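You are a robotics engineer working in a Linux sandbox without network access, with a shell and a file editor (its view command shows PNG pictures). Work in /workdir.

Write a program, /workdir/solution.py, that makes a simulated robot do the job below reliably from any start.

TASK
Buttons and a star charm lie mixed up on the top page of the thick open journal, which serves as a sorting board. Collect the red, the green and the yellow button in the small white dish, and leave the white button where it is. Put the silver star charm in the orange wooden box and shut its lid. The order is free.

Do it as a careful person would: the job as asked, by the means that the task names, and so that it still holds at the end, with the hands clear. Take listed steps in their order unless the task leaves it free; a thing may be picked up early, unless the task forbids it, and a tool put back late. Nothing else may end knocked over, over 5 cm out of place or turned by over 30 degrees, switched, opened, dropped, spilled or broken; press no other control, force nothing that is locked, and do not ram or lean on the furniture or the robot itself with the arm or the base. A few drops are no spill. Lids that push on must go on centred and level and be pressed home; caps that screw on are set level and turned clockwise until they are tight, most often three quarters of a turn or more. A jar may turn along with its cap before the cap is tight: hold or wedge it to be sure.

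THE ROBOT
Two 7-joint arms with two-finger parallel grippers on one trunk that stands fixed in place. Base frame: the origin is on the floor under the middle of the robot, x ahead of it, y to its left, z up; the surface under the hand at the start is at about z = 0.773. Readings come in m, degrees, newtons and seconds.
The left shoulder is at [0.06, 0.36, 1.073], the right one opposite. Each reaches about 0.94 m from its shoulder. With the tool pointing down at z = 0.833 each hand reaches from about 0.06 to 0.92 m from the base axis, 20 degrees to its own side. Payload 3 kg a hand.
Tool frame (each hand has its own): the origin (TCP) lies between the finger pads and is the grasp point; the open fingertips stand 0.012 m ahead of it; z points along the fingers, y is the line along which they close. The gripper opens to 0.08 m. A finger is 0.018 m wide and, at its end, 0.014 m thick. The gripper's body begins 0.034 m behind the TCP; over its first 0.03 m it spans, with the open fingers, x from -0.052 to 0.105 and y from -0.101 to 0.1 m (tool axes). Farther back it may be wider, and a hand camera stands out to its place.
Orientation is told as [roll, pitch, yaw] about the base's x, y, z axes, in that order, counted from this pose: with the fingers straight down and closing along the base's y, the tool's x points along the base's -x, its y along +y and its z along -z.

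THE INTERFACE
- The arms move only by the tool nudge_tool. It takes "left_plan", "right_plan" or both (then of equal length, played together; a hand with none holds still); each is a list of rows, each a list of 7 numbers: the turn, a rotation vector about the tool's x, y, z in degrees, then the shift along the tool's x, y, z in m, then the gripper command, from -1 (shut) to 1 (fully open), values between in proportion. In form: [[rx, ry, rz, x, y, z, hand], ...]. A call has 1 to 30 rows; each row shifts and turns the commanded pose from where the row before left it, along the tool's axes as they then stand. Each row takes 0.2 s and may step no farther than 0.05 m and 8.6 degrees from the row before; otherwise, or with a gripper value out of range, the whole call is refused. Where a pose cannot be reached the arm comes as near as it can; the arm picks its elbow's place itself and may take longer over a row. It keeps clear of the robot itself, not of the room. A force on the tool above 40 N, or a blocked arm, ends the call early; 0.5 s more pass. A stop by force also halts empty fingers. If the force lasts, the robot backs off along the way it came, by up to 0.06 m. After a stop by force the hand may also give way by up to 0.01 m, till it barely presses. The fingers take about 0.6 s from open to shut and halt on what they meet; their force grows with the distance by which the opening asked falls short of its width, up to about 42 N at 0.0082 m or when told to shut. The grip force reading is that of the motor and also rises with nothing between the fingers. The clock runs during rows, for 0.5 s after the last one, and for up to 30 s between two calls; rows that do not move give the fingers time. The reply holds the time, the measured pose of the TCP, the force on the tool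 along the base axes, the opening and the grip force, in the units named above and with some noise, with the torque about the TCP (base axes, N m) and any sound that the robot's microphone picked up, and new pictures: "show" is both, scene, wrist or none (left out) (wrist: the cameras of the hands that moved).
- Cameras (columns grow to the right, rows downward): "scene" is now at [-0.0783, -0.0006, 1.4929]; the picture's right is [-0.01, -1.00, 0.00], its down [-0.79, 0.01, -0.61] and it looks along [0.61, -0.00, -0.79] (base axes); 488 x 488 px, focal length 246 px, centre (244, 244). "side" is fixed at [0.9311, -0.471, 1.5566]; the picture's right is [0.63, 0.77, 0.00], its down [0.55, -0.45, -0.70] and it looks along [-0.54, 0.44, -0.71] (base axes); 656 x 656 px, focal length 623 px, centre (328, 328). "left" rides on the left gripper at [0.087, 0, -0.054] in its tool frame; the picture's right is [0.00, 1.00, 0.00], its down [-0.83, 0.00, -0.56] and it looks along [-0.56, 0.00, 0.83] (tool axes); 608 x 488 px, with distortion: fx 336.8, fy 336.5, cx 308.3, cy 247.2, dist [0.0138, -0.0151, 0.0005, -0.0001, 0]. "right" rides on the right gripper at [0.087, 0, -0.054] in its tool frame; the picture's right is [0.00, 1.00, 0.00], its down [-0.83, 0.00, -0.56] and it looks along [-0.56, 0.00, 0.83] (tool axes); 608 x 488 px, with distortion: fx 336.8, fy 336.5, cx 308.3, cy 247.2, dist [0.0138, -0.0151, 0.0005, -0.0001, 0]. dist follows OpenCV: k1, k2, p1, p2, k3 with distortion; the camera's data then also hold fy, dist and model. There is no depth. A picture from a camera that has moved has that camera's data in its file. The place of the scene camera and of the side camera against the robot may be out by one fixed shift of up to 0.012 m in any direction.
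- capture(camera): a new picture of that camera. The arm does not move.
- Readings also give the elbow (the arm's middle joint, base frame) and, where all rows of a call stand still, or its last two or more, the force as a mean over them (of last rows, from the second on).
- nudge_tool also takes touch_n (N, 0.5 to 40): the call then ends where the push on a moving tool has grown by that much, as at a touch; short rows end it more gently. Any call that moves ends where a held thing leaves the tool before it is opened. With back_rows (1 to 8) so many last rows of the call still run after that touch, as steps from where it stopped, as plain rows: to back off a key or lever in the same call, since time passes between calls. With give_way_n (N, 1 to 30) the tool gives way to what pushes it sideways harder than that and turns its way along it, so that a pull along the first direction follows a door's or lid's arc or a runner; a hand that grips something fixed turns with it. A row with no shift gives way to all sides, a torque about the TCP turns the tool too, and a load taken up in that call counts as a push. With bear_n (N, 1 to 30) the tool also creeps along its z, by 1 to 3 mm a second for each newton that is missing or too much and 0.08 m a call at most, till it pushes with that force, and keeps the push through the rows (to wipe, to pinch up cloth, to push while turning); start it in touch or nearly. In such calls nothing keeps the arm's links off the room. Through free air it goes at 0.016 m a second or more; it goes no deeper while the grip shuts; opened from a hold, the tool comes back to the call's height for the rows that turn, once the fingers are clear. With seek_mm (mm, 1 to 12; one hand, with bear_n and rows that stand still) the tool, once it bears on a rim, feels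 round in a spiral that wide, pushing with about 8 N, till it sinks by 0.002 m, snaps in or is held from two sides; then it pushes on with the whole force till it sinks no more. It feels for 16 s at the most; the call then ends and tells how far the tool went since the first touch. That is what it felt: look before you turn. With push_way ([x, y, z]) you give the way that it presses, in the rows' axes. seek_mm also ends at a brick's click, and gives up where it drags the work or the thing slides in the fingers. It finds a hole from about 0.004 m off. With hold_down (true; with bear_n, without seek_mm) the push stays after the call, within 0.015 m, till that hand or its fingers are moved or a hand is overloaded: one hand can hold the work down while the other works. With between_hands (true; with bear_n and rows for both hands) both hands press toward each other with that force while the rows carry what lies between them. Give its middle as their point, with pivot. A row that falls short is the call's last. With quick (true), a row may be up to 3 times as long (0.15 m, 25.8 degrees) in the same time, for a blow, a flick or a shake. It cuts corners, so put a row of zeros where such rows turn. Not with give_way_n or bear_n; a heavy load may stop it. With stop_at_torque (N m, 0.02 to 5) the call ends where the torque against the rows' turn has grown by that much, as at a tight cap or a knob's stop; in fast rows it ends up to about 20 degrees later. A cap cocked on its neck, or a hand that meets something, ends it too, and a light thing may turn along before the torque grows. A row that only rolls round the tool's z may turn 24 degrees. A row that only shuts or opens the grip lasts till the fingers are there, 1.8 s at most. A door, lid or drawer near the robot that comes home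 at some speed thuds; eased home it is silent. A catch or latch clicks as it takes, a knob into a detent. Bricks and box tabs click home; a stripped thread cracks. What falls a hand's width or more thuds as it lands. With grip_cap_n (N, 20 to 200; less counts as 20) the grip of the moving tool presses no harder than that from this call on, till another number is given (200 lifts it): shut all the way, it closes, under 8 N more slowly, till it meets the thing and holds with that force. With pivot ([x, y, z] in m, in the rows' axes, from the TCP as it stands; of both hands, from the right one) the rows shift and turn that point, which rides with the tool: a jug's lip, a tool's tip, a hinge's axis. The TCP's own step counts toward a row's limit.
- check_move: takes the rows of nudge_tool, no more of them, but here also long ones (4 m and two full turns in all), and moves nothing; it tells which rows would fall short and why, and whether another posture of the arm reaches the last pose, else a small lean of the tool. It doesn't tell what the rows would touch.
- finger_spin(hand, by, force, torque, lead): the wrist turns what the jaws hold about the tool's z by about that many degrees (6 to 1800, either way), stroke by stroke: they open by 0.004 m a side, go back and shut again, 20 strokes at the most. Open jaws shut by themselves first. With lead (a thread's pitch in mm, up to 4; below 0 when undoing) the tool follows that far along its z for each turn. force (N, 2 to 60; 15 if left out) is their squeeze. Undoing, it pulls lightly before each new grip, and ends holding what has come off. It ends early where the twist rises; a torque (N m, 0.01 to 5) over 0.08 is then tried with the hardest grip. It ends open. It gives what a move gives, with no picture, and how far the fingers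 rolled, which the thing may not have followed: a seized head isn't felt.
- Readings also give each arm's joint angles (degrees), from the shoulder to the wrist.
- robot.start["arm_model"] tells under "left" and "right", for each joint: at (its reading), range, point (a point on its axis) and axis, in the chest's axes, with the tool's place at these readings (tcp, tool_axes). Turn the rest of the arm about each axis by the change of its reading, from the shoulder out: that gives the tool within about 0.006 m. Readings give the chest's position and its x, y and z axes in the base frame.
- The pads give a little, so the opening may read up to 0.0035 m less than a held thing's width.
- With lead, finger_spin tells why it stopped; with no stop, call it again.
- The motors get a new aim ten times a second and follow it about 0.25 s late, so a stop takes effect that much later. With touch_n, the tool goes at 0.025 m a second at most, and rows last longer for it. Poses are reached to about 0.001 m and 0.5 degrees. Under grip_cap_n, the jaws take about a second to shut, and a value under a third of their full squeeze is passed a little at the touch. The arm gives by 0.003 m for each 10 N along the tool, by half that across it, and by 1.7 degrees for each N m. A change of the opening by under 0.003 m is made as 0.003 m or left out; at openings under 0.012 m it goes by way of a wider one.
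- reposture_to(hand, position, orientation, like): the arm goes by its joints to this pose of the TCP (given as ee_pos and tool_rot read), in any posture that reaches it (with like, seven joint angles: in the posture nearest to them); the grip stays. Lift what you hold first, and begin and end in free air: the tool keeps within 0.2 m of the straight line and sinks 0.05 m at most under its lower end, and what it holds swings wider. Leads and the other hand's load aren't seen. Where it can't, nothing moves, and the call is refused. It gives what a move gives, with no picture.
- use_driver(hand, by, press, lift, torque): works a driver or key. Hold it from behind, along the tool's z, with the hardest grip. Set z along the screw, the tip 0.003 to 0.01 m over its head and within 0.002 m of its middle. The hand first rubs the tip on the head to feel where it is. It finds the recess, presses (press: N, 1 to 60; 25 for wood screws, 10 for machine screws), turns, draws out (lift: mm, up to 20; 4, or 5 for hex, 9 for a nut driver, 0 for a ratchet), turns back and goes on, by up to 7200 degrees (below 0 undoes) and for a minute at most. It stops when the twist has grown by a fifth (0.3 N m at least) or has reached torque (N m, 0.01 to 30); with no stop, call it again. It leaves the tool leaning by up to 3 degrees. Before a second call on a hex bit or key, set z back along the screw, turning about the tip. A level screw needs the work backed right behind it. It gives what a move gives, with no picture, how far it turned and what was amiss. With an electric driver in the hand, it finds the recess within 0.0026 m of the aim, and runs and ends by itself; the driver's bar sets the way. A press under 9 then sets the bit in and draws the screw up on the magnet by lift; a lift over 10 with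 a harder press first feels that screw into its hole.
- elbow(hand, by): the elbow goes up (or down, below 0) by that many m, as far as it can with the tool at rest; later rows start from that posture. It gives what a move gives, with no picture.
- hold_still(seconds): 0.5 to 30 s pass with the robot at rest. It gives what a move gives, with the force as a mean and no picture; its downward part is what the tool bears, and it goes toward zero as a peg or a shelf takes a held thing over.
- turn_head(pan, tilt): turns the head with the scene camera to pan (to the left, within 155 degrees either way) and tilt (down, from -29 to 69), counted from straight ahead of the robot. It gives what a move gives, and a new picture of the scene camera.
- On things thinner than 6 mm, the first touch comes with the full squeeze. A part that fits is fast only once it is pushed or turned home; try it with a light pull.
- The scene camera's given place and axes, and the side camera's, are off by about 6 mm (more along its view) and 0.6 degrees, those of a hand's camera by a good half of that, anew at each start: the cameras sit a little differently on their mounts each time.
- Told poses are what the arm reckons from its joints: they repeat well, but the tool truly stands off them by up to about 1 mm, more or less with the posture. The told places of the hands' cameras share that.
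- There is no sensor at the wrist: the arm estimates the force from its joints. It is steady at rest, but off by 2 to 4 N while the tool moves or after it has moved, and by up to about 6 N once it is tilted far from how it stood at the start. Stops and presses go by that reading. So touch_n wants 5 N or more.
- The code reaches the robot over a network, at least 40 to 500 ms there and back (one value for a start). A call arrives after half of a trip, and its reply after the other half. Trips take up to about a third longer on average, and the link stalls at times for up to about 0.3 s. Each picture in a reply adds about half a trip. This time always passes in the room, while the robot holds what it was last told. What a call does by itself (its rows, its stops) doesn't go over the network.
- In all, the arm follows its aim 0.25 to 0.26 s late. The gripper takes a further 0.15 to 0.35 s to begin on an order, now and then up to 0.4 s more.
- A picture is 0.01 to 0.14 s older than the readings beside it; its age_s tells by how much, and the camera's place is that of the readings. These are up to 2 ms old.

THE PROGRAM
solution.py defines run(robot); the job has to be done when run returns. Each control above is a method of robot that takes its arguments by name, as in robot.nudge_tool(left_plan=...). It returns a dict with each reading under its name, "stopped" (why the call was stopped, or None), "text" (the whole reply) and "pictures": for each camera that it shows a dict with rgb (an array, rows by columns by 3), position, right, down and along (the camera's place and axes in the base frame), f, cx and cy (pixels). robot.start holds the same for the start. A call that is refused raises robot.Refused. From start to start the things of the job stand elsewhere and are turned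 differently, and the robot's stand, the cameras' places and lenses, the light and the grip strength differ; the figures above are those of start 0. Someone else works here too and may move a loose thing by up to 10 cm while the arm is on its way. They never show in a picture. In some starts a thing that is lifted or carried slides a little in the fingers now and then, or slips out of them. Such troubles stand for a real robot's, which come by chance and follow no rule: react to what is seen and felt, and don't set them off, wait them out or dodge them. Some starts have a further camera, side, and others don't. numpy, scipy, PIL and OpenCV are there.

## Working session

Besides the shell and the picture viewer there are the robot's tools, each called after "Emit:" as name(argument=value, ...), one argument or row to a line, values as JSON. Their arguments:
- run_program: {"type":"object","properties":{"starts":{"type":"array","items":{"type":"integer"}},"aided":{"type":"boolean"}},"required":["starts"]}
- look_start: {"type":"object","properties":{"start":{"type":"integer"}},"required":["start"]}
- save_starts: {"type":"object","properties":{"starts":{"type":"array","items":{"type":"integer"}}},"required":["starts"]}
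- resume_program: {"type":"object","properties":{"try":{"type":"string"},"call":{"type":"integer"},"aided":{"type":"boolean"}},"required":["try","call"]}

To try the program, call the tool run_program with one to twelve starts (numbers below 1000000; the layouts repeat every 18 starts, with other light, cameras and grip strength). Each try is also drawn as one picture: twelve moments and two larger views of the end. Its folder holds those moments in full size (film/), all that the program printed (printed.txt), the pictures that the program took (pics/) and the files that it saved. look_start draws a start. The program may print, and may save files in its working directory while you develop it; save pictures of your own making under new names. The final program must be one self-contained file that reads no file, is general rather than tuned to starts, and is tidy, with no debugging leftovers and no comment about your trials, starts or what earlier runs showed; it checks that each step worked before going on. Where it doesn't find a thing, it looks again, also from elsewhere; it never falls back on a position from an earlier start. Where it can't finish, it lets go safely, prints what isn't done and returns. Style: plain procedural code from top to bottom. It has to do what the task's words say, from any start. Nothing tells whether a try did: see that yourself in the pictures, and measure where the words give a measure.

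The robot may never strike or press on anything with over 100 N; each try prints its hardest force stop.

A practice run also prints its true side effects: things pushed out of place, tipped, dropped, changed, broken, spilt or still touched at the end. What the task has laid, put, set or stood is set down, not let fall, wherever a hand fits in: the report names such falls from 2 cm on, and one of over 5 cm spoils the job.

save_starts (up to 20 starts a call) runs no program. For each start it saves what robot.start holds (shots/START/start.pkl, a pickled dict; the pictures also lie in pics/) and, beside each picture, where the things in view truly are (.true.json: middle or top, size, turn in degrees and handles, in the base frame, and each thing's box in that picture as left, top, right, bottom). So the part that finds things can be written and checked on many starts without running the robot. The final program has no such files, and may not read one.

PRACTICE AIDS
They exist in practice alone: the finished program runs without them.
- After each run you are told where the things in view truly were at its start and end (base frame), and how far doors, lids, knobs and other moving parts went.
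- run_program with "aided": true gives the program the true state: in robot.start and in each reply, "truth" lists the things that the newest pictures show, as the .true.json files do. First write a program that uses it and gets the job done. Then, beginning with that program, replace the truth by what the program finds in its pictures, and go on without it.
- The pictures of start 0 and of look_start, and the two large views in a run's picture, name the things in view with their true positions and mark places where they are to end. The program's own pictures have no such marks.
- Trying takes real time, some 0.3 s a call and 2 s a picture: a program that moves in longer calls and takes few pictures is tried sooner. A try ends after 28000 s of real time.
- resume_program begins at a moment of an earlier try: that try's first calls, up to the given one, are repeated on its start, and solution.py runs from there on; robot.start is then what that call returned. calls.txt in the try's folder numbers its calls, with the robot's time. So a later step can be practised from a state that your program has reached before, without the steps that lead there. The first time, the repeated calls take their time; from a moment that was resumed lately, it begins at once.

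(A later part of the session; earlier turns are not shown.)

```bash
cd /workdir; cat dev/p1.py
```

```text
"""Sort three buttons into the dish, put the silver star into the box and shut the box."""
import math

import cv2
import numpy as np
from scipy.ndimage import map_coordinates, median_filter
from scipy.optimize import minimize
from scipy.spatial.transform import Rotation

# Sizes in metres, angles in degrees.
TABLE_Z = 0.76
WORK_AREA = ((0.18, 0.98), (-0.70, 0.70))
RUG_HEIGHT, JOURNAL_HEIGHT = 0.013, 0.062
PILE_HEIGHT = 0.07            # small things may lie up to this far above the table
BUTTON_RADIUS, BUTTON_HEIGHT = 0.0108, 0.004
STAR_RADIUS, STAR_NOTCH, STAR_HEIGHT = 0.0119, 0.0055, 0.003
DISH_RADIUS, DISH_HEIGHT, DISH_FLOOR = 0.050, 0.0255, 0.004
BOX_LENGTH, BOX_DEPTH, BOX_HEIGHT, BOX_FLOOR = 0.100, 0.070, 0.028, 0.004
LID_THICKNESS, LID_OPEN = 0.006, 110.0

# Lowest hue, highest hue and least saturation.
COLOURS = {
    "red": (-20, 12, 0.42),
    "green": (85, 150, 0.25),
    "yellow": (41, 68, 0.48),
    "orange": (15, 42, 0.61),
}

STAR_SURE, STAR_MAYBE = 0.43, 0.17     # scores

UP = np.array([0.0, 0.0, 1.0])
TOOL_DOWN = np.diag([-1.0, 1.0, -1.0])
LEVEL = np.zeros(3)           # no lean
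FINGERTIP = 0.012             # how far the fingertips stand ahead of the TCP
CAMERA_PLACE = np.array([0.087, 0.0, -0.054])     # in the tool frame
FULL_OPENING = 0.08
OPENING = 0.036               # leaves room on both sides of a button or the star
RAKE_STROKE = 0.025
FOLDED = 0.187                # the wrist comes no nearer to the shoulder
ROOMY = 0.31                  # from this far out, an upright hand leaves the elbow some play
HIGH_Z = TABLE_Z + 0.22       # the TCP is above everything that stands on the table
HANDS = ("left", "right")
BUTTONS = ("red", "green", "yellow")
ATTEMPTS = 9


# ---------------------------------------------------------------- cameras

def heading(degrees):
    """Level unit vector(s) in the given direction."""
    a = np.radians(degrees)
    return np.stack([np.cos(a), np.sin(a), np.zeros_like(a)], -1)


def wrap(degrees, period=360.0):
    return (degrees + period / 2) % period - period / 2


def apart(a, b):
    """Level distance between two points."""
    return math.hypot(a[0] - b[0], a[1] - b[1])


def direction(a, b):
    """The level direction from one point to another, in degrees."""
    return math.degrees(math.atan2(b[1] - a[1], b[0] - a[0]))


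def in_work_area(points):
    (x0, x1), (y0, y1) = WORK_AREA
    x, y = points[..., 0], points[..., 1]
    return (x > x0) & (x < x1) & (y > y0) & (y < y1)


def tool_pose(reading, hand):
    turn = Rotation.from_euler("xyz", reading[hand + "_tool_rot"], degrees=True)
    return np.array(reading[hand + "_ee_pos"], float), turn.as_matrix() @ TOOL_DOWN


def white_balance(picture):
    """Gains that make the commonest pale colour of a picture neutral."""
    rgb = cv2.GaussianBlur(np.asarray(picture["rgb"], np.float32)[..., :3], (0, 0), 2)[::4, ::4].reshape(-1, 3)
    tint = np.log(rgb[(rgb.min(1) > 90) & (rgb.max(1) < 250)])
    tint -= tint.mean(1, keepdims=True)
    cast = np.zeros(3)
    for radius in (0.14, 0.10, 0.07, 0.05, 0.04):
        near = np.linalg.norm(tint - cast, axis=1) < radius
        if near.sum() > 200:
            cast = np.median(tint[near], axis=0)
    return np.exp(-cast).astype(np.float32)


def make_view(picture, gains):
    """A picture with its camera model and the images that the finders work on."""
    rgb = np.asarray(picture["rgb"], np.float32)[..., :3] * gains
    hsv = cv2.cvtColor(cv2.GaussianBlur(rgb, (0, 0), 0.7) / 255, cv2.COLOR_RGB2HSV)
    hsv[..., 0] = (hsv[..., 0] + 60) % 360 - 60
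    f = picture["f"]
    return {
        "log": np.log(rgb + 25),
        "tint": (rgb - rgb.mean(2, keepdims=True)) / 255,
        "hsv": hsv,
        "free": np.ones(rgb.shape[:2], np.uint8),
        "pos": np.array(picture["position"], float),
        "axes": np.array([picture["right"], picture["down"], picture["along"]], float),
        "lens": np.array([[f, 0, picture["cx"]], [0, picture.get("fy", f), picture["cy"]], [0, 0, 1]]),
        "dist": np.array(picture.get("dist", np.zeros(5)), float),
    }


def project(view, points):
    """Pixels of points given in the base frame."""
    c = (points - view["pos"]) @ view["axes"].T
    depth = np.maximum(c[..., 2], 1e-3)
    x, y = np.clip(c[..., 0] / depth, -4, 4), np.clip(c[..., 1] / depth, -4, 4)
    k1, k2, p1, p2, k3 = view["dist"]
    r2 = np.minimum(x * x + y * y, 2.0)
    grow = 1 + r2 * (k1 + r2 * (k2 + r2 * k3))
    bent = np.stack([x * grow + 2 * p1 * x * y + p2 * (r2 + 2 * x * x),
                     y * grow + 2 * p2 * x * y + p1 * (r2 + 2 * y * y)], -1)
    return bent * view["lens"].diagonal()[:2] + view["lens"][:2, 2]


def on_level(view, pixels, z):
    """Where the rays through these pixels meet the level z."""
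    flat = cv2.undistortPoints(np.array(pixels, float).reshape(-1, 1, 2), view["lens"], view["dist"])[:, 0]
    rays = np.c_[flat, np.ones(len(flat))] @ view["axes"]
    return view["pos"] + rays * ((z - view["pos"][2]) / np.minimum(rays[:, 2:], -1e-3))


def sample(image, pixels):
    at = [pixels[..., 1], pixels[..., 0]]
    if image.ndim == 2:
        return map_coordinates(image, at, order=1, mode="nearest")
    return np.stack([map_coordinates(image[..., k], at, order=1, mode="nearest") for k in range(3)], -1)


def is_free(view, pixels):
    """Which pixels lie in the picture and are not covered by the fingers."""
    return map_coordinates(view["free"], [pixels[..., 1], pixels[..., 0]], order=0) > 0


def colour_mask(hsv, colour, strictness=1.0):
    low, high, saturation = COLOURS[colour]
    hue = hsv[..., 0]
    return (hue > low) & (hue < high) & (hsv[..., 1] > saturation * strictness) & (hsv[..., 2] > 0.1)


def fill_hull(mask, pixels, value=1):
    hull = cv2.convexHull(np.round(pixels * 16).astype(np.int32))
    cv2.fillConvexPoly(mask, hull, value, shift=4)


def corners(xs, ys, zs):
    return np.array([[x, y, z] for x in xs for y in ys for z in zs], float)


def disc(centre, radius):
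    """Points spread evenly over a level disc."""
    k = np.arange(80) + 0.5
    return centre + heading(k * 137.5) * (radius * np.sqrt(k / 80))[:, None]


# ---------------------------------------------------------------- fitting outlines

def edge_points(start, end, count):
    """Points along a straight edge, each with a neighbour that gives the edge's direction."""
    at = start + (end - start) * ((np.arange(count) + 0.5) / count)[:, None]
    return np.stack([at, at + (end - start) * 0.01], 1)


def across(view, edges):
    """Pixels of edge points, and the unit normals there."""
    pixels = project(view, edges)
    along = pixels[:, 1] - pixels[:, 0]
    along /= np.linalg.norm(along, axis=1, keepdims=True) + 1e-12
    return pixels[:, 0], np.stack([-along[:, 1], along[:, 0]], 1)


def edge_score(view, image, edges, gap, contrast):
    """How clearly the image steps across the edges (0 to 1); in a one-channel image it has to fall."""
    pixels, normals = across(view, edges)
    sides = sample(image, np.stack([pixels - gap * normals, pixels + gap * normals]))
    step = sides[0] - sides[1]
    if step.ndim == 2:
        step = np.linalg.norm(step, axis=1)
    return float(np.mean(step / (np.abs(step) + contrast)))


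def climb(score, guess, steps):
    """The nearest maximum of score, searched in about the given steps."""
    n = len(guess)
    result = minimize(lambda u: -score(guess + u * steps), np.zeros(n), method="Nelder-Mead",
                      options={"initial_simplex": np.r_[np.zeros((1, n)), np.eye(n)],
                               "xatol": 0.02, "fatol": 1e-4, "maxfev": 300})
    return guess + result.x * steps, -result.fun


def fit_outline(view, image, outline, guess, gaps, contrast, turns=0):
    """Lay outline(pose, seen_as) on the image's edges, coarse to fine. A pose is x, y, z and some angles.

    Gives the pose, its score and the share of the outline that is in sight.
    """
    pose, score, share = np.array(guess, float), 0.0, 0.0
    for gap in gaps:
        start = pose.copy()
        seen = is_free(view, project(view, outline(start, start)[:, 0]))
        share = float(seen.mean())
        if share < 0.3:
            return pose, 0.0, share
        smooth = cv2.GaussianBlur(image, (0, 0), 0.7 * gap)
        ray = start[:3] - view["pos"]
        pixel = np.linalg.norm(ray) / view["lens"][0, 0]
        # The third step runs along the line of sight, so that it changes only the apparent size.
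        ways = np.eye(3 + turns)
        ways[2, :3] = ray / np.linalg.norm(ray)
        steps = np.array([pixel, pixel, 4 * pixel] + [1.5] * turns) * gap
        shift, score = climb(
            lambda u: edge_score(view, smooth, outline(start + u @ ways, start)[seen], gap, contrast),
            np.zeros(3 + turns), steps)
        pose = start + shift @ ways
    return pose, score, share


def outline_match(view, edges):
    """For each edge point, how well the picture's edge runs along it: about 0 by chance, 1 at best."""
    pixels, normals = across(view, edges)
    smooth = cv2.GaussianBlur(view["log"], (0, 0), 0.9)
    over, along = (((sample(smooth, pixels + way) - sample(smooth, pixels - way)) ** 2).sum(1)
                   for way in (normals, normals[:, ::-1] * [1, -1]))
    return (over - along) / (over + along + 0.03 ** 2) * is_free(view, pixels)


def circle_edges(centre, radius, count=60):
    angles = np.arange(count) * 360.0 / count
    return centre + radius * np.stack([heading(angles), heading(angles + 0.5)], 1)


def top_view(view, z, cell, reach, middle=None):
    """The picture as seen from straight above on level z: points, and the doubled-angle edge field."""
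    (x0, x1), (y0, y1) = WORK_AREA
    x, y = (view["pos"] if middle is None else middle)[:2]
    grid = np.mgrid[max(x0, x - reach):min(x1, x + reach):cell, max(y0, y - reach):min(y1, y + reach):cell]
    points = np.stack([grid[0], grid[1], np.full(grid[0].shape, z)], -1)
    pixels = project(view, points).astype(np.float32)
    blur = max(0.6, 0.4 * cell * view["lens"][0, 0] / (view["pos"][2] - z))
    image = cv2.remap(cv2.GaussianBlur(view["log"], (0, 0), blur), pixels, None, cv2.INTER_LINEAR)
    free = cv2.erode(cv2.remap(view["free"], pixels, None, cv2.INTER_NEAREST), np.ones((3, 3), np.uint8))
    gx, gy = cv2.Sobel(image, -1, 0, 1) / 8, cv2.Sobel(image, -1, 1, 0) / 8
    weight = free / ((gx * gx + gy * gy).sum(2) + 0.02 ** 2)
    return points, ((gx * gx - gy * gy).sum(2) * weight, 2 * (gx * gy).sum(2) * weight)


def match_outline(field, edges, cell):
    """For every cell of a top view, how well the edges there run along this outline."""
    half = int(np.abs(edges[..., :2]).max() / cell) + 2
    rows, cols = (np.round(edges[:, 0, :2] / cell).astype(int) + half).T
    along = edges[:, 1] - edges[:, 0]
    doubled = 2 * np.arctan2(along[:, 1], along[:, 0])
    total = 0
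    for part, value in zip(field, (-np.cos(doubled), -np.sin(doubled))):
        kernel = np.zeros((2 * half + 1, 2 * half + 1), np.float32)
        np.add.at(kernel, (rows, cols), value / len(edges))
        total = total + cv2.filter2D(part.astype(np.float32), -1, kernel, borderType=cv2.BORDER_CONSTANT)
    return total


def peaks(scores, least, count):
    """Indices of the highest local maxima."""
    tops = np.argwhere((scores > least) & (scores >= cv2.dilate(scores, np.ones((13, 13), np.uint8))))
    return sorted(map(tuple, tops), key=lambda at: -scores[at])[:count]


# ---------------------------------------------------------------- the hands' cameras

def pad_edges(width):
    """Outline of the two dark finger pads as the hand's camera sees them, in the tool frame."""
    near, far, tip, root, thick, thin = 0.0091, -0.0075, 0.0088, -0.0067, 0.00937, 0.00794
    lines = [((near, thick - 0.001, tip), (near, 0.001, tip), 6),
             ((near, thick, root + 0.002), (near, thick, tip - 0.001), 10),
             ((far + 0.002, thin, root), (near - 0.003, thin, root), 8),
             ((far, 0.002, root), (far, thin - 0.001, root), 6)]
    pad = np.concatenate([edge_points(np.array(a), np.array(b), n) for a, b, n in lines]) + [0, width / 2, 0]
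    return np.concatenate([pad, (pad * [1, -1, 1])[:, ::-1]])


def corrected(view, error):
    """The view with its camera shifted along its own axes and rolled about its line of sight."""
    roll = Rotation.from_euler("z", error[3], degrees=True).as_matrix()
    return dict(view, pos=view["pos"] + error[:3] @ view["axes"], axes=roll @ view["axes"])


def mount_error(reading, hand):
    """How far the hand's camera sits off its told place, from where it sees the pads; and a score."""
    view = make_view(reading["pictures"][hand], 1.0)
    position, axes = tool_pose(reading, hand)
    edges = position + pad_edges(reading[hand + "_gripper_width"]) @ axes.T
    dark = -view["log"].mean(2)
    smooth = cv2.GaussianBlur(dark, (0, 0), 1.5)
    shifts = np.mgrid[-44:45:2, -44:45:2].reshape(2, -1).T
    depth = (edges[:, 0].mean(0) - view["pos"]) @ view["axes"][2]
    best, error = -1.0, None
    for nearer in np.arange(-0.015, 0.016, 0.0015):
        pixels, normals = across(corrected(view, np.array([0, 0, nearer, 0])), edges)
        at = pixels + shifts[:, None]
        scores = np.minimum(sample(smooth, at - 2 * normals) - sample(smooth, at + 2 * normals), 0.4).mean(1)
        if scores.max() > best:
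            best = scores.max()
            error = np.r_[-shifts[scores.argmax()] * (depth - nearer) / view["lens"][0, 0], nearer, 0]
    brightness = -cv2.GaussianBlur(np.exp(view["log"]).mean(2), (0, 0), 0.8)
    for _ in range(2):
        error, score = climb(lambda e: edge_score(corrected(view, e), brightness, edges, 1.0, 30),
                             error, np.array([0.0004, 0.0004, 0.001, 0.3]))
    return error, score


def hand_view(reading, hand, error, gains):
    """The corrected view of a hand's camera, with the fingers masked."""
    view = corrected(make_view(reading["pictures"][hand], gains), error)
    position, axes = tool_pose(reading, hand)
    half = reading[hand + "_gripper_width"] / 2
    pad = corners((-0.0085, 0.010), (half - 0.001, half + 0.015), (-0.008, 0.0095))
    shank = np.r_[corners((-0.010, 0.011), (half + 0.006, half + 0.018), (-0.006,)),
                  corners((-0.012, 0.013), (half + 0.004, half + 0.029), (-0.040,))]
    for part in (pad, shank):
        for side in (1, -1):
            fill_hull(view["free"], project(view, position + (part * [1, side, 1]) @ axes.T), 0)
    return view


# ---------------------------------------------------------------- finding things
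# Each finder gives a list of poses, best first. A pose begins with the middle of the thing's underside.

def lies_low(pose, slack):
    return in_work_area(pose) and TABLE_Z - slack < pose[2] < TABLE_Z + PILE_HEIGHT + slack


def on_table(view, pose):
    slack = 0.08 * np.linalg.norm(pose[:3] - view["pos"])
    return -slack < pose[2] - TABLE_Z < slack + 0.015


def button_edges(view, pose):
    """A button's silhouette: its upper rim on the far side, its lower rim on the near side."""
    pixel = np.linalg.norm(pose[:3] - view["pos"]) / view["lens"][0, 0]
    edges = circle_edges(pose[:3], BUTTON_RADIUS - pixel, 40)     # the colour fades a pixel short of the rim
    away = (pose[:3] - view["pos"]) * [1, 1, 0]
    far = (edges - pose[:3]) @ away / (BUTTON_RADIUS * np.linalg.norm(away) + 1e-9)
    edges[..., 2] += BUTTON_HEIGHT * (0.5 + 0.3 * np.tanh(4 * far))
    return edges


def find_buttons(view, colour):
    mask = (colour_mask(view["hsv"], colour) & (view["free"] > 0)).astype(np.uint8)
    mask = cv2.morphologyEx(mask, cv2.MORPH_CLOSE, np.ones((3, 3), np.uint8))
    found = []
    for blob in cv2.findContours(mask, cv2.RETR_EXTERNAL, cv2.CHAIN_APPROX_NONE)[0]:
        if len(blob) < 14:
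            continue
        rim = on_level(view, cv2.convexHull(blob), TABLE_Z)
        middle, radius = cv2.minEnclosingCircle((rim[:, :2] * 1000).astype(np.float32))
        radius /= 1000
        area = cv2.contourArea(rim[:, :2].astype(np.float32))
        if not 0.7 < radius / BUTTON_RADIUS < 3.5 or area < 1.2 * radius ** 2:
            continue
        ray = np.r_[np.array(middle) / 1000, TABLE_Z] - view["pos"]
        guess = view["pos"] + ray * (BUTTON_RADIUS / radius) - UP * BUTTON_HEIGHT / 2
        slack = 0.25 * np.linalg.norm(ray)
        if not lies_low(guess, slack):
            continue
        gaps = (2.5, 1.2) if len(blob) > 80 else (1.2, 1.0)
        pose, score, share = fit_outline(view, view["tint"], lambda p, _: button_edges(view, p), guess, gaps, 0.1)
        middle = pose + UP * BUTTON_HEIGHT / 2
        inside, around = project(view, disc(middle, 0.0095)), project(view, circle_edges(middle, 0.0155)[:, 0])
        filled = sample(mask, np.round(inside[is_free(view, inside)])).sum() / max(is_free(view, inside).sum(), 1)
        spilt = sample(mask, np.round(around)).mean()
        # At a flat angle, the ends of other things of that colour look much like buttons.
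        roundness = outline_match(view, button_edges(view, pose)).mean() / max(share, 0.5)
        is_round = roundness > (0.45 if apart(pose, view["pos"]) < view["pos"][2] - pose[2] else 0.78)
        if DEBUG is not None: DEBUG.append((pose, score, filled, spilt, share, roundness))
        if is_round and share > 0.5 and score > 0.12 and filled > 0.2 and spilt < 0.15 and lies_low(pose, slack / 2):
            found.append((score + filled, pose))
    return [pose for _, pose in sorted(found, key=lambda item: -item[0])]


def star_edges(pose, eye=None):
    """A star's upper edges, and the lower edges of those of its sides that face the eye."""
    radii = np.where(np.arange(11) % 2, STAR_NOTCH, STAR_RADIUS)
    points = heading(pose[3] + 36.0 * np.arange(11)) * radii[:, None]
    at = points[:-1, None] + (points[1:] - points[:-1])[:, None] * np.linspace(0.12, 0.88, 6)[:, None]
    edges = np.stack([at, at + 0.01 * (points[1:] - points[:-1])[:, None]], 2) + pose[:3]
    upper = edges.reshape(-1, 2, 3) + UP * STAR_HEIGHT
    return upper if eye is None else np.r_[upper, edges[eye].reshape(-1, 2, 3)]


def star_sides_facing(view, pose):
    sides = star_edges(pose)[::6]
    outward = np.cross(sides[:, 1] - sides[:, 0], UP)
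    toward = view["pos"] - pose[:3]
    return outward @ toward > 0.25 * np.linalg.norm(outward, axis=1) * np.linalg.norm(toward)


def fit_star(view, guess):
    return fit_outline(view, view["log"], lambda p, s: star_edges(p, star_sides_facing(view, s)),
                       guess, (1.5, 1.0), 0.15, turns=1)


def star_score(view, pose):
    """How much this looks like the silver star: all ten edges, and an even face without colour."""
    top = pose[:3] + UP * STAR_HEIGHT
    face = project(view, np.r_[disc(top, 0.0045), top + 0.007 * heading(pose[3] + 72.0 * np.arange(5)).repeat(8, 0)])
    colours = sample(view["hsv"], face)
    hue, saturation, _ = np.median(colours, 0)
    ground = sample(view["hsv"], project(view, circle_edges(top, 0.0135)[:, 0]))
    on_blue = np.mean((ground[:, 0] > 190) & (ground[:, 0] < 260) & (ground[:, 1] > 0.25)) > 0.6
    printed = on_blue and 20 < hue < 100 and saturation > 0.035     # a cream star on a blue sticker
    sides = np.sort(outline_match(view, star_edges(pose)).reshape(10, -1).mean(1))
    score = (sides.mean() + sides[:4].mean()) / 2 - 2 * np.std(np.log(colours[:, 2] + 0.1))
    if DEBUG is not None: DEBUG.append((pose, score, saturation, printed))
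    return 0.0 if printed or saturation > 0.27 else score


def glares(view, pose):
    """Whether a star is so bright that any metal would look like silver."""
    return np.median(sample(view["hsv"][..., 2], project(view, disc(pose[:3] + UP * STAR_HEIGHT, 0.0045)))) > 0.9


def star_candidates(view):
    """Score and pose of what might be the silver star. A pose's fourth number is the direction of one point."""
    cell, guesses = 0.0008, []
    for z in TABLE_Z + np.linspace(0.005, PILE_HEIGHT - 0.005, 4):
        if view["pos"][2] - z < 0.04:
            continue
        points, field = top_view(view, z, cell, min(0.3, 1.8 * (view["pos"][2] - z)))
        if min(points.shape[:2]) < 40:
            continue
        turns = np.arange(0.0, 72.0, 8.0)
        scores = np.array([match_outline(field, star_edges(np.array([0, 0, 0, turn])), cell) for turn in turns])
        for at in peaks(scores.max(0), 0.3, 5):
            best = scores[:, at[0], at[1]]
            guesses.append((best.max(), np.r_[points[at] - UP * STAR_HEIGHT, turns[best.argmax()]]))
    found, tried = [], []
    for _, guess in sorted(guesses, key=lambda item: -item[0]):
        pixel = project(view, guess[:3])
        if len(tried) >= 8 or any(np.linalg.norm(pixel - other) < 8 for other in tried):
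            continue
        tried.append(pixel)
        pose, _, share = fit_star(view, guess)
        if share > 0.6 and lies_low(pose, 0.03):
            found.append((star_score(view, pose), pose))
    return sorted(found, key=lambda item: -item[0])


def find_stars(view, least=STAR_SURE):
    if "stars" not in view:
        view["stars"] = star_candidates(view)
    return [pose for score, pose in view["stars"] if score > least]


def bar_edges(turn, inner, outer, ends=False):
    """The outline of two bars in line, as wide as the star is thick."""
    along, side = heading(turn), heading(turn + 90) * STAR_HEIGHT / 2
    edges = [edge_points(a * inner * along + b * side, a * outer * along + b * side, 8) for a in (1, -1) for b in (1, -1)]
    edges += [edge_points(a * outer * along - side, a * outer * along + side, 3) for a in (1, -1) if ends]
    return np.concatenate(edges)


def find_standing_stars(views, middle):
    """Where the star may stand on edge. A pose's fourth number is the direction of its plane.

    From above, only its two level points show, as a short bar: several views have to agree on that.
    """
    cell, turns, found = 0.0008, np.arange(0.0, 180.0, 10.0), []
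    for z in TABLE_Z + np.array([0.0, RUG_HEIGHT, JOURNAL_HEIGHT]):
        total, count = 0, 0
        for view in views:
            points, field = top_view(view, z + 1.15 * STAR_RADIUS, cell, 0.22, middle)
            seen = (np.hypot(*field) > 0) & (np.linalg.norm(points - view["pos"], axis=2) < 0.33)
            total, count = total + np.array(field) * seen, count + seen
        field = total / np.maximum(count + 1, 4)
        scores = np.array([match_outline(field, bar_edges(turn, 0.0035, 0.0113, ends=True), cell)
                           - 0.7 * match_outline(field, bar_edges(turn, 0.014, 0.022), cell).clip(0) for turn in turns])
        for at in peaks(scores.max(0), 0.3, 15):
            best = scores[:, at[0], at[1]]
            found.append((best.max(), np.r_[points[at][:2], z, turns[best.argmax()]]))
    if DEBUG is not None: DEBUG.extend(found)
    return [pose for _, pose in sorted(found, key=lambda item: -item[0])]


def find_dishes(view):
    cell = 0.002
    points, field = top_view(view, TABLE_Z + DISH_HEIGHT, cell, 1.0)
    scores = match_outline(field, circle_edges(np.zeros(3), DISH_RADIUS, 160), cell)
    found = []
    for at in peaks(scores, 0.25, 6):
        pose, _, share = fit_outline(view, view["log"], lambda p, _: circle_edges(p + UP * DISH_HEIGHT, DISH_RADIUS),
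                                     points[at] - UP * DISH_HEIGHT, (2.0, 1.0), 0.2)
        rim = pose + UP * DISH_HEIGHT
        wall = project(view, circle_edges(rim - UP * 0.003, 0.88 * DISH_RADIUS, 90)[:, 0])
        wall = wall[is_free(view, wall)]
        if share < 0.5 or len(wall) < 30 or not on_table(view, pose):
            continue
        pale = np.mean(sample(view["hsv"][..., 1], wall) < 0.22)
        rough = np.abs(np.diff(sample(view["log"], wall).mean(1))).mean()
        score = (outline_match(view, circle_edges(rim, DISH_RADIUS)).mean() / share - 6 * rough) * math.sqrt(share)
        if DEBUG is not None: DEBUG.append((pose, score, pale, share))
        if score > 0.55 and pale > 0.7:
            found.append((score, pose))
    return [pose for _, pose in sorted(found, key=lambda item: -item[0])]


def box_axes(pose):
    """Rows: from the box's front to its hinge, along the hinge, up."""
    return np.array([heading(pose[3]), heading(pose[3] + 90), UP])


def box_parts(pose):
    """Corners of the body and of the lid. A box's pose: x, y, z, direction of the hinge's side, lid angle."""
    ends = (-BOX_LENGTH / 2, BOX_LENGTH / 2)
    body = corners((-BOX_DEPTH / 2, BOX_DEPTH / 2), ends, (0, BOX_HEIGHT))
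    c, s = math.cos(math.radians(pose[4])), math.sin(math.radians(pose[4]))
    lid = corners((-BOX_DEPTH, 0), ends, (0, LID_THICKNESS)) @ np.array([[c, 0, -s], [0, 1, 0], [s, 0, c]])
    return pose[:3] + np.array([body, lid + [BOX_DEPTH / 2, 0, BOX_HEIGHT]]) @ box_axes(pose)


def box_mask(view, pose):
    mask = np.zeros_like(view["free"])
    for part in box_parts(pose):
        fill_hull(mask, project(view, part))
    return mask


def box_edges(pose):
    first, second = np.array([(i, i + k) for k in (1, 2, 4) for i in range(8) if not i & k]).T
    parts = box_parts(pose)
    start, run = parts[:, first, None], (parts[:, second] - parts[:, first])[:, :, None]
    at = start + run * np.linspace(0.1, 0.9, 9)[:, None]
    return np.stack([at, at + 0.01 * run], 3).reshape(-1, 2, 3)


def box_silhouette(view):
    """An outline for fit_outline: those edges of the box that lie on its silhouette."""
    chosen = {}

    def outline(pose, seen_as):
        if seen_as.tobytes() not in chosen:
            pixels, normals = across(view, box_edges(seen_as))
            hulls = [cv2.convexHull(project(view, part).astype(np.float32)) for part in box_parts(seen_as)]
            chosen[seen_as.tobytes()] = [
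                np.array([all(cv2.pointPolygonTest(hull, tuple(map(float, p)), False) < 0 for hull in hulls)
                          for p in pixels + side * 0.3 * normals]) for side in (1, -1)]
        ahead, behind = chosen[seen_as.tobytes()]
        edges = box_edges(pose)
        return np.r_[edges[ahead], edges[behind][:, ::-1]]
    return outline


def box_overlap(view, orange, pose):
    """Overlap over union of the box's silhouette and an orange patch."""
    mask = (box_mask(view, pose) & view["free"]) > 0
    return (mask & orange).sum() / max((mask | orange).sum(), 1)


def orange_patches(view, strictness):
    """Masks of the patches that have about the box's size and are at least in part deep orange."""
    deep = colour_mask(view["hsv"], "orange")
    mask = (colour_mask(view["hsv"], "orange", strictness) & (view["free"] > 0)).astype(np.uint8)
    mask = cv2.morphologyEx(mask, cv2.MORPH_CLOSE, np.ones((7, 7), np.uint8))
    patches = []
    for blob in cv2.findContours(mask, cv2.RETR_EXTERNAL, cv2.CHAIN_APPROX_SIMPLE)[0]:
        ground = on_level(view, blob, TABLE_Z + BOX_HEIGHT)
        if 0.0035 < cv2.contourArea(ground[:, :2].astype(np.float32)) < 0.08 and in_work_area(ground.mean(0)):
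            patches.append((cv2.drawContours(np.zeros_like(mask), [blob], -1, 1, -1) & view["free"]) > 0)
    return [patch for patch in patches if deep[patch].mean() > 0.15]


def box_guesses(view, orange):
    """The three clearly different poses in which the open box covers an orange patch best."""
    middle = np.argwhere(orange).mean(0)[::-1]
    poses = []
    for turn in range(0, 360, 10):
        pose = np.r_[on_level(view, middle, TABLE_Z + BOX_HEIGHT)[0, :2], TABLE_Z, turn, LID_OPEN]
        for _ in range(3):
            drawn = cv2.moments(box_mask(view, pose) & view["free"], True)
            if drawn["m00"] > 0:
                ends = on_level(view, [middle, (drawn["m10"] / drawn["m00"], drawn["m01"] / drawn["m00"])],
                                TABLE_Z + 1.5 * BOX_HEIGHT)
                pose[:3] += ends[0] - ends[1]
        poses.append(pose)
    guesses = []
    for pose in sorted(poses, key=lambda pose: -box_overlap(view, orange, pose)):
        if all(abs(wrap(pose[3] - other[3])) > 35 for other in guesses):
            guesses.append(pose)
    return guesses[:3]


def fit_box(view, orange):
    """Score, share in sight and pose of the open box that explains an orange patch best."""
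    fits = []
    for guess in box_guesses(view, orange):
        silhouette = box_silhouette(view)
        pose, score, share = fit_outline(
            view, view["hsv"][..., 1], lambda p, s: silhouette(np.r_[p, LID_OPEN], np.r_[s, LID_OPEN]),
            guess[:4], (5.0, 2.5, 1.2), 0.1, turns=1)
        pose = np.r_[pose, LID_OPEN]
        fits.append((score + box_overlap(view, orange, pose), share, pose))
    return max(fits, key=lambda fit: fit[0])


def find_boxes(view):
    """Boxes with their lids open. Glare pales the wood, so paler patches are tried where deep ones give none."""
    found = []
    for strictness in (1.0, 0.87, 0.74):
        for orange in orange_patches(view, strictness):
            score, share, pose = fit_box(view, orange)
            if DEBUG is not None: DEBUG.append((pose, score, 0, share, strictness))
            if share > 0.5 and score > 1.35 and on_table(view, pose):
                found.append((score, pose))
        if found:
            break
    return [pose for _, pose in sorted(found, key=lambda item: -item[0])]


DEBUG = None
```

```bash
cd /workdir; sed -n 1,480p dev/p2.py
```

```text
def find(view, thing):
    """Poses of "star", "dish", "box" or the button of a colour."""
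    if thing in COLOURS:
        return find_buttons(view, thing)
    return {"star": find_stars, "dish": find_dishes, "box": find_boxes}[thing](view)


def at_level(view, pose, z):
    """The pose slid along the line of sight to a level that is known better."""
    ray = pose[:3] - view["pos"]
    return np.r_[view["pos"] + ray * (z - view["pos"][2]) / ray[2], pose[3:]]


def buttons_in_dish(view, dish):
    """Colour and place of each button that shows in the dish."""
    grid = np.mgrid[-0.042:0.042:0.001, -0.042:0.042:0.001].reshape(2, -1).T
    grid = grid[np.linalg.norm(grid, axis=1) < 0.042]
    points = dish[:3] + np.c_[grid, np.full(len(grid), DISH_FLOOR + BUTTON_HEIGHT)]
    pixels = project(view, points)
    hsv, free = sample(view["hsv"], np.round(pixels)), is_free(view, pixels)
    patches = {colour: points[colour_mask(hsv, colour, 0.6) & free] for colour in BUTTONS}
    return {colour: patch.mean(0) for colour, patch in patches.items() if len(patch) > 50}


def triangulate(sightings):
    """The point nearest to the lines of sight of (pose, view) pairs; None if they hardly cross."""
    normal, total = np.zeros((3, 3)), np.zeros(3)
    for pose, view in sightings:
        ray = pose[:3] - view["pos"]
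        sideways = np.eye(3) - np.outer(ray, ray) / (ray @ ray)
        normal, total = normal + sideways, total + sideways @ view["pos"]
    return np.linalg.solve(normal, total) if np.linalg.eigvalsh(normal)[0] > 0.006 else None


def tilt_of(thing, sightings, z):
    """The lean that is square to a star or button, from how its outline is skewed in (pose, view) pairs."""
    outlines = []
    for seen, view in sightings:
        pose = at_level(view, seen, z)
        edges = star_edges(pose, star_sides_facing(view, pose)) if thing == "star" else button_edges(view, pose)
        edges = edges[is_free(view, project(view, edges[:, 0]))]
        image = cv2.GaussianBlur(view["log" if thing == "star" else "tint"], (0, 0), 0.7)
        outlines.append((view, image, edges, (edges - pose[:3])[..., :2]))
    slope, _ = climb(lambda slope: sum(edge_score(view, image, edges + (spread @ slope)[..., None] * UP, 1.0, 0.15)
                                       for view, image, edges, spread in outlines), np.zeros(2), np.full(2, 0.1))
    return np.r_[np.clip(np.degrees(slope), -12, 12), 0.0]


def ground_levels(views, points):
    """For a grid of places, the level near the table's at which the views show the same pattern.

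    Where there is none, the ground counts as high; where it is out of sight, as low.
    """
    def local(image):
        return cv2.GaussianBlur(image, (0, 0), 2.0)

    grey = [cv2.GaussianBlur(view["log"].mean(2), (0, 0), 0.9) for view in views]
    sights = [cv2.erode(is_free(view, project(view, points)).astype(np.uint8), np.ones((13, 13), np.uint8))
              for view in views]
    sweep, matches = TABLE_Z + np.arange(-0.008, 0.026, 0.002), []
    for z in sweep:
        seen = [cv2.remap(image, project(view, points * [1, 1, 0] + UP * z).astype(np.float32), None, cv2.INTER_LINEAR)
                for view, image in zip(views, grey)]
        first, *others = [image - local(image) for image in seen]
        alike = [2 * local(first * other) / (local(first * first + other * other) + 0.004 ** 2) for other in others]
        matches.append(np.where(sights[0] & np.array(sights[1:]), alike, 1).min(0))
    return median_filter(np.where(np.max(matches, 0) > 0.5, sweep[np.argmax(matches, 0)], TABLE_Z + PILE_HEIGHT), 7)


def in_box(box, view, pose):
    """Whether a thing seen in this view lies on the floor of the box."""
    ahead, along, _ = box_axes(box) @ (at_level(view, pose, box[2] + BOX_FLOOR)[:3] - box[:3])
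    return abs(ahead) < BOX_DEPTH / 2 - 0.008 and abs(along) < BOX_LENGTH / 2 - 0.008


# ---------------------------------------------------------------- the arms
# A hand's posture: place of the TCP, yaw, and lean (a level vector, in degrees, toward which the fingers point).

def orientation(yaw, lean):
    turn = Rotation.from_rotvec(np.cross(lean, UP), degrees=True) * Rotation.from_euler("z", yaw, degrees=True)
    return turn.as_matrix() @ TOOL_DOWN


def pitched(yaw, pitch):
    """The lean that raises the camera's side of the hand and keeps both fingertips equally high."""
    return -pitch * heading(yaw)


def describe_arm(start, hand):
    """What the planning needs to know about an arm and its camera."""
    model = start["arm_model"][hand]
    shoulder, elbow, wrist = (np.array(model["point"][k]) for k in (1, 3, 5))
    fingers = np.array(model["axis"][6]) * np.sign(np.dot(model["axis"][6], model["tcp"] - wrist))
    length = (model["tcp"] - wrist) @ fingers
    error, score = mount_error(start, hand)
    return {
        "shoulder": start["chest position"] + shoulder @ np.array(start["chest axes"]),
        "span": np.linalg.norm(elbow - shoulder) + np.linalg.norm(wrist - elbow),
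        "hand_length": length,
        "wrist_offset": np.linalg.norm(model["tcp"] - wrist - length * fingers),
        "yaw_per_roll": -np.sign(np.dot(model["axis"][6], fingers)),
        "roll_range": np.array(model["range"][6]),
        "opening": start[hand + "_gripper_width"],
        "error": error,
        "error_score": score,
        "gains": white_balance(start["pictures"][hand]),
    }


def bearing(arm, point):
    return direction(arm["shoulder"], point)


def yaw_range(arm, point):
    low, high = np.sort(arm["yaw_per_roll"] * arm["roll_range"]) + bearing(arm, point)
    return low + 10, high - 10


def nearest_yaw(arm, point, wanted):
    """The yaw within the wrist's range that comes nearest to the wanted direction."""
    low, high = yaw_range(arm, point)
    return float(np.clip((low + high) / 2 + wrap(wanted - (low + high) / 2), low, high))


def stretch(arm, point, lean):
    """By how much the wrist would be too far from the shoulder, or too near to it; below 0 within reach."""
    fingers = orientation(0, lean)[:, 2]
    out = heading(bearing(arm, point))
    out = out - fingers * (out @ fingers)
    wrist = point - arm["hand_length"] * fingers - arm["wrist_offset"] * out / np.linalg.norm(out)
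    return max(np.linalg.norm(wrist - arm["shoulder"]) - arm["span"], FOLDED - apart(wrist, arm["shoulder"]))


def roomy_lean(arm, point):
    """The lean that keeps the wrist away from the shoulder when the fingers work close to it."""
    short = max(ROOMY - apart(arm["shoulder"], point), 0)
    return -min(math.degrees(short / arm["hand_length"]), 22) * heading(bearing(arm, point))


def posture(state, hand):
    arm, reading = state["arms"][hand], state["reading"]
    position, axes = tool_pose(reading, hand)
    level = axes[:, 2] * [1, 1, 0]
    size = np.linalg.norm(level)
    lean = level * math.degrees(math.asin(min(size, 1.0))) / max(size, 1e-9)
    turn = TOOL_DOWN @ orientation(0, lean).T @ axes @ TOOL_DOWN
    about = bearing(arm, position) + arm["yaw_per_roll"] * reading[hand + "_joint angles"][6]
    return position, about + wrap(math.degrees(math.atan2(turn[1, 0], turn[0, 0])) - about), lean


def move(state, hand, stops, step=0.04, look=False, **options):
    """Go through the stops (place, yaw, lean, opening) in straight lines. False if the hand did not get there."""
    arm = state["arms"][hand]
    last = posture(state, hand) + (stops[0][3],)
    position, axes = tool_pose(state["reading"], hand)
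    rows, aims = [], []
    for stop in stops:
        turn = abs(stop[1] - last[1]) + np.linalg.norm(stop[2] - last[2])
        count = max(1, math.ceil(np.linalg.norm(stop[0] - last[0]) / step), math.ceil(turn / 7.5))
        for k in range(1, count + 1):
            place, yaw, lean, opening = (a + (b - a) * k / count for a, b in zip(last, stop))
            aimed = orientation(yaw, lean)
            rows.append([*Rotation.from_matrix(axes.T @ aimed).as_rotvec(degrees=True),
                         *(axes.T @ (place - position)), np.clip(2 * opening / FULL_OPENING - 1, -1, 1)])
            position, axes = place, aimed
            aims.append((place, aimed))
        last = stop
    if look:
        rows += [[0.0] * 6 + rows[-1][6:]] * 2
    rows = np.array(rows).tolist()
    for first in range(0, len(rows), 30):
        plan = {hand + "_plan": rows[first:first + 30]}
        if look and first + 30 >= len(rows):
            plan["show"] = "wrist"
        state["reading"] = state["robot"].nudge_tool(**plan, **options)
        arm["opening"] = last[3]
        (place, aimed), (position, axes) = aims[:first + 30][-1], tool_pose(state["reading"], hand)
        askew = math.degrees(Rotation.from_matrix(axes.T @ aimed).magnitude())
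        if state["reading"]["stopped"] or np.linalg.norm(position - place) > 0.008 or askew > 4:
            return False
    return True


def with_picture(state, hand):
    """The last reading, with a picture from the hand's camera."""
    if hand not in (state["reading"].get("pictures") or {}):
        state["reading"] = {**state["reading"], **state["robot"].capture(camera=hand)}
    return state["reading"]


def view_of(state, hand):
    """The hand camera's view from where it is now."""
    arm = state["arms"][hand]
    return hand_view(with_picture(state, hand), hand, arm["error"], arm["gains"])


def set_opening(state, hand, opening):
    state["arms"][hand]["opening"] = opening
    row = [0.0] * 6 + [2 * opening / FULL_OPENING - 1]
    state["reading"] = state["robot"].nudge_tool(**{hand + "_plan": [row]})


def holds(state, hand):
    """Whether the shut fingers have a button or the star between them."""
    return state["arms"][hand]["opening"] == 0 and 0.010 < state["reading"][hand + "_gripper_width"] < 0.027


def clear_height(state):
    """The lowest z of the TCP at which the hand passes over the journal and the box."""
    if state["lid_shut"]:
        return TABLE_Z + PILE_HEIGHT + FINGERTIP + 0.015
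    return TABLE_Z + BOX_HEIGHT + BOX_DEPTH + FINGERTIP + 0.02


def drawn_back(place, lean, by):
    """The place from which the hand comes down by so much along its fingers."""
    fingers = orientation(0, lean)[:, 2]
    return place + fingers * by / fingers[2]


def travel(state, hand, place, yaw, lean=LEVEL, opening=None, look=False):
    """Go to a posture: up first and down last, unless it is close by. False if something was in the way."""
    now, now_yaw, now_lean = posture(state, hand)
    clear, held = clear_height(state), state["arms"][hand]["opening"]
    goal = (place, yaw, lean, held if opening is None else opening)
    up, over = drawn_back(now, now_lean, max(clear - now[2], 0)), drawn_back(place, lean, max(clear - place[2], 0))
    stops = []
    if apart(up, over) > 0.025 or abs(yaw - now_yaw) + np.linalg.norm(lean - now_lean) > 12:
        stops = [(up, now_yaw, now_lean, held)] * int(now[2] < clear) + [(over, *goal[1:])]
    if place[2] >= clear:
        return move(state, hand, stops or [goal], look=look)
    if stops and not move(state, hand, stops):
        return False
    return move(state, hand, [goal], step=0.005, look=look, touch_n=10)


def draw_back(state, hand, by, opening):
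    """Rise along the fingers, at first slowly, so that nothing that they pressed on springs back."""
    place, yaw, lean = posture(state, hand)
    heights = [height for height in (0.002, 0.004, 0.007, 0.011, 0.017) if height < by] + [by]
    move(state, hand, [(drawn_back(place, lean, height), yaw, lean, opening) for height in heights], step=0.02)


def feel_down(state, hand, place, yaw, lean=LEVEL, look=False):
    """Go slowly to the place; True if something was touched on the way."""
    stop = (place, yaw, lean, state["arms"][hand]["opening"])
    move(state, hand, [stop], step=0.002, look=look, touch_n=6)
    return bool(state["reading"]["stopped"])


def raise_to(state, hand, place, new_yaw):
    """Go up above everything on the table, then to a high place."""
    (now, yaw, lean), opening = posture(state, hand), state["arms"][hand]["opening"]
    if now[2] < HIGH_Z:
        move(state, hand, [(np.r_[now[:2], HIGH_Z], yaw, lean, opening)])
    return move(state, hand, [(place, new_yaw, LEVEL, opening)])


def park(state, hand):
    """Take the hand out of the way, to its own side."""
    shoulder = state["arms"][hand]["shoulder"]
    place = shoulder + [0.31, math.copysign(0.12, shoulder[1]), 0.0]
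    if np.linalg.norm(posture(state, hand)[0] - place) > 0.03:
        raise_to(state, hand, place, 0.0)


def unwind(state, hand):
    """Long ways can wind the shoulder up, which takes from the wrist's range: undo that in free air."""
    arm = state["arms"][hand]
    if abs(state["reading"][hand + "_joint angles"][2]) < 80 or holds(state, hand):
        return
    ahead = bearing(arm, state["page"])
    if raise_to(state, hand, arm["shoulder"] + 0.55 * heading(ahead), ahead):
        reading = state["reading"]
        straight = np.array(reading[hand + "_joint angles"]) * [0, 0, 0, 1, 0, 1, 0]
        try:
            state["reading"] = state["robot"].reposture_to(hand=hand, position=list(reading[hand + "_ee_pos"]),
                                                           orientation=list(reading[hand + "_tool_rot"]),
                                                           like=straight.tolist())
        except state["robot"].Refused as reason:
            print(f"The {hand} arm keeps its posture:", reason)


def use(state, hand):
    """Make room for this hand, and get its arm ready."""
    park(state, "left" if hand == "right" else "right")
    unwind(state, hand)
    state["hand"] = hand
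    return hand


def nearer_hand(state, *points):
    """The hand that is at work, unless the other one reaches these points clearly better."""
    def cost(hand):
        distances = [apart(state["arms"][hand]["shoulder"], point) for point in points]
        far, cramped = max(distances), max(ROOMY - 0.01 - min(distances), 0)
        return max(far, 0.72) + 0.1 * far + 3 * cramped + 0.04 * (hand != state["hand"])
    return min(HANDS, key=cost)


# ---------------------------------------------------------------- looking

def survey(state):
    """Look over the table with both hands, and note the dish, the box and the buttons."""
    views = [view_of(state, hand) for hand in HANDS]
    for hand in HANDS:
        arm = state["arms"][hand]
        place = np.array([0.42, math.copysign(0.22, arm["shoulder"][1]), TABLE_Z + 0.36])
        move(state, hand, [(place, 0.0, -14 * heading(0), FULL_OPENING)], look=True)
        error, score = mount_error(with_picture(state, hand), hand)
        if score > arm["error_score"]:
            arm.update(error=error, error_score=score)
        views.append(view_of(state, hand))
    for thing in ("dish", "box") + BUTTONS:
        seen = [(np.linalg.norm(pose[:3] - view["pos"]), pose) for view in views for pose in find(view, thing)[:1]]
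        if seen:
            state["places"][thing] = min(seen, key=lambda item: item[0])[1]
    buttons = [state["places"][colour] for colour in BUTTONS if colour in state["places"]]
    if buttons:
        state["page"] = np.median(buttons, 0)


def look_from_above(state, hand, point, wanted_yaw=None, z=HIGH_Z, pitch=0):
    """A view with the hand over the point, or as near as the arm comes."""
    arm = state["arms"][hand]
    place = np.r_[point[:2], z]
    while stretch(arm, place, pitched(wanted_yaw or 0, pitch)) > -0.02:
        place += math.copysign(0.01, 0.5 - apart(arm["shoulder"], place)) * heading(bearing(arm, place))
    if wanted_yaw is None and apart(place, point) > 0.03:
        wanted_yaw = direction(place, point)
    yaw = posture(state, hand)[1]
    yaw = np.clip(yaw, *yaw_range(arm, place)) if wanted_yaw is None else nearest_yaw(arm, place, wanted_yaw)
    travel(state, hand, place, yaw, pitched(yaw, pitch), None if holds(state, hand) else OPENING, look=True)
    return view_of(state, hand)


def spot(state, view, thing):
    """The thing's pose in this view, or None. Of several, the one nearest to where it was."""
    known = state["places"].get(thing)
    poses = find(view, thing)
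    if thing == "star" and not poses and known is not None and len(known) == 4:
        # A faint outline will do where it has the place and the turn that the star was seen to have.
        poses = [pose for pose in find_stars(view, STAR_MAYBE)
                 if apart(pose, known) < 0.015 and abs(wrap(pose[3] - known[3], 72)) < 5]
    if thing == "star" and any(glares(view, pose) for pose in poses):
        # The box holds stars of other metals.
        boxes = find_boxes(view) or [state["places"]["box"]]
        poses = [pose for pose in poses if not (glares(view, pose) and in_box(boxes[0], view, pose))]
    LOG(f"spot {thing} {poses[:2]} {[round(float(s), 2) for s, _ in view.get('stars', [])[:3]]}")
    if not poses:
        return None
    pose = poses[0] if known is None else min(poses, key=lambda pose: apart(pose, known))
    state["places"][thing] = at_level(view, pose, max(pose[2], TABLE_Z))
    return state["places"][thing]


def follow_hunch(state, hand, view):
    """The star shows well only from some sides: go round what might be it. Gives pose and view."""
    for hunch in find_stars(view, STAR_MAYBE)[:2]:
        if any(apart(hunch, other) < 0.02 for other in state["hunches"]):
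            continue
        state["hunches"].append(hunch)
        first = posture(state, hand)[1]
        # Away from the page, tall things may stand.
        z = max(clear_height(state), hunch[2] + 0.09) if apart(hunch, state["page"]) < 0.2 else HIGH_Z
        for turn in (-100, 100):
            view = look_from_above(state, hand, hunch, first + turn, z)
            pose = spot(state, view, "star")
            if pose is not None:
                return pose, view
            if not any(apart(other, hunch) < 0.03 for other in find_stars(view, STAR_MAYBE)):
                break
    return None, view


def expected_place(state, thing):
    """Where the thing was last seen, or else the page."""
    return state["places"].get(thing, state["page"])[:3]


def search(state, thing, hand=None):
    """Look for the thing where it was, back along the way it was carried, round there, then all over the table.

    A hand that carries something does the looking itself. Gives pose and view.
    """
    near, state["hunches"], state["views"] = expected_place(state, thing), [], []
    looks = [(near, None)]
    for point in state["trails"].get(thing, []):
        yaw = direction(point, state["page"])
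        looks.append((point + 0.03 * heading(yaw), yaw))
    looks += [(near - back * heading(yaw), yaw) for back, yaw in ((0.1, 0), (0.04, 180), (0.05, 90), (0.05, -90))]
    grid = corners((0.30, 0.48, 0.66), (-0.48, -0.24, 0.0, 0.24, 0.48), (TABLE_Z,))
    looks += [(point, 0) for point in sorted(grid, key=lambda point: apart(point + 0.05 * heading(0), near))]
    for point, yaw in looks:
        looker = hand or nearer_hand(state, point)
        if hand and (apart(state["arms"][hand]["shoulder"], point) > 0.85 or not holds(state, hand)):
            continue
        view = look_from_above(state, use(state, looker), np.maximum(point[:2], [0.26, -1]), yaw)
        pose = spot(state, view, thing)
        if pose is None and thing == "star":
            state["views"].append({key: view[key] for key in ("log", "free", "pos", "axes", "lens", "dist")})
            pose, view = follow_hunch(state, looker, view)
        LOG(f"search {thing} {pose}")
        if pose is not None:
            state["trails"].pop(thing, None)
            return pose, view
    return None, None


# ---------------------------------------------------------------- picking up

def grasp_place(thing, pose, yaw, pitch, tilt=LEVEL):
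    """The TCP's place when the fingertips rest on the surface on both sides of the thing.

    Leaning fingertips stand on one corner, and a thin thing has to lie close to that corner.
    """
    axes, side = orientation(yaw, pitched(yaw, pitch)), math.copysign(1, pitch)
    low_corner = axes @ [-0.009 * side, 0, FINGERTIP]
    steep, least = (12, 0.0013) if thing == "star" else (16, 0.004)
    offset = side * heading(yaw) * np.interp(abs(pitch), (0, steep), (0.009, least)) - low_corner
    return pose[:3] + orientation(0, tilt) @ TOOL_DOWN @ offset


def look_round(state, hand, thing, pose, view):
    """Look at a thing from three places. Gives pose, view, the views, and the sightings that measure its level."""
    yaw = nearest_yaw(state["arms"][hand], pose, direction(pose, state["page"]))
    place = pose[:3] - orientation(yaw, pitched(yaw, 12)) @ CAMERA_PLACE
    views = [look_from_above(state, hand, place, yaw, pitch=12)]
    place = posture(state, hand)[0]
    views += [look_from_above(state, hand, place - 0.05 * heading(yaw + turn), yaw, pitch=12) for turn in (35, -35)]
    sightings = [(spot(state, other, thing), other) for other in views] + [(pose, view)]
    sightings = [(seen, other) for seen, other in sightings if seen is not None]
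    point = triangulate(sightings)
    (pose, view), measured = sightings[0], point is not None and lies_low(point, 0.008)
    measured = measured and all(apart(at_level(other, seen, point[2]), point) < 0.004 for seen, other in sightings)
    LOG(f"ground level {0 if point is None else point[2]:.4f} n {len(sightings)} {measured} {point} {[round(s[0][2], 4) for s in sightings]}")
    if measured:
        pose = at_level(view, pose, point[2])
    state["places"][thing] = pose
    return pose, view, views, sightings if measured else []


def ground_round(state, pose, views):
    """A function that gives the ground's z near a thing, where that is higher than the thing lies."""
    cell, half = 0.002, 80
    grid = np.mgrid[-half:half + 1, -half:half + 1] * cell
    levels = np.zeros(grid[0].shape)
    if views and pose[2] < TABLE_Z + 0.03:
        levels = ground_levels(views, pose[:3] + np.stack([grid[0], grid[1], levels], -1))
    solids = []
    if "dish" in state["places"]:
        solids += [circle_edges(state["places"]["dish"] + UP * z, radius)[:, 0]
                   for z, radius in ((DISH_HEIGHT, DISH_RADIUS), (DISH_FLOOR, 0.8 * DISH_RADIUS))]
    if "box" in state["places"]:
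        solids += list(box_parts(state["places"]["box"]))
    for solid in solids:
        fill_hull(levels, (solid - pose[:3])[:, 1::-1] / cell + half, solid[:, 2].max() + 0.003)
    levels[levels < pose[2] + 0.007] = 0
    LOG(MAP(levels, views, pose))
    return lambda points: sample(levels, np.round((points - pose[:3])[:, 1::-1] / cell + half))


def obstruction(ground, thing, pose, yaw, pitch, opening=OPENING):
    """How much the ground is in the way of the fingers, the hand's body and the camera's line of sight."""
    lean = pitched(yaw, pitch)
    place, axes = grasp_place(thing, pose, yaw, pitch), orientation(yaw, lean)
    sections = ((0.009, 0.014, FINGERTIP), (0.011, 0.020, -0.01), (0.012, 0.024, -0.02), (0.013, 0.028, -0.03))
    fingers = np.concatenate([corners((-wide, 0, wide), side * (opening / 2 + np.array([0, 0.007, thick])), (z,))
                              for wide, thick, z in sections for side in (1, -1)])
    body = corners(np.linspace(-0.052, 0.105, 14), np.linspace(-0.1, 0.1, 17), (-0.034,))
    sight = np.linspace(pose[:3], drawn_back(place, lean, 0.03) + axes @ CAMERA_PLACE, 20)[3:]
    total = 0.0
    for weight, points in ((1.5, place + fingers @ axes.T), (1.0, place + body @ axes.T), (0.1, sight)):
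        depth = np.clip((ground(points) - points[:, 2] - 0.001) / 0.012, 0, 1)
        total += weight * math.sqrt(np.mean(depth ** 2))
    return total


def clutter(view, pose, yaw):
    """How much the ground under the two fingers differs from the ground right round the thing."""
```

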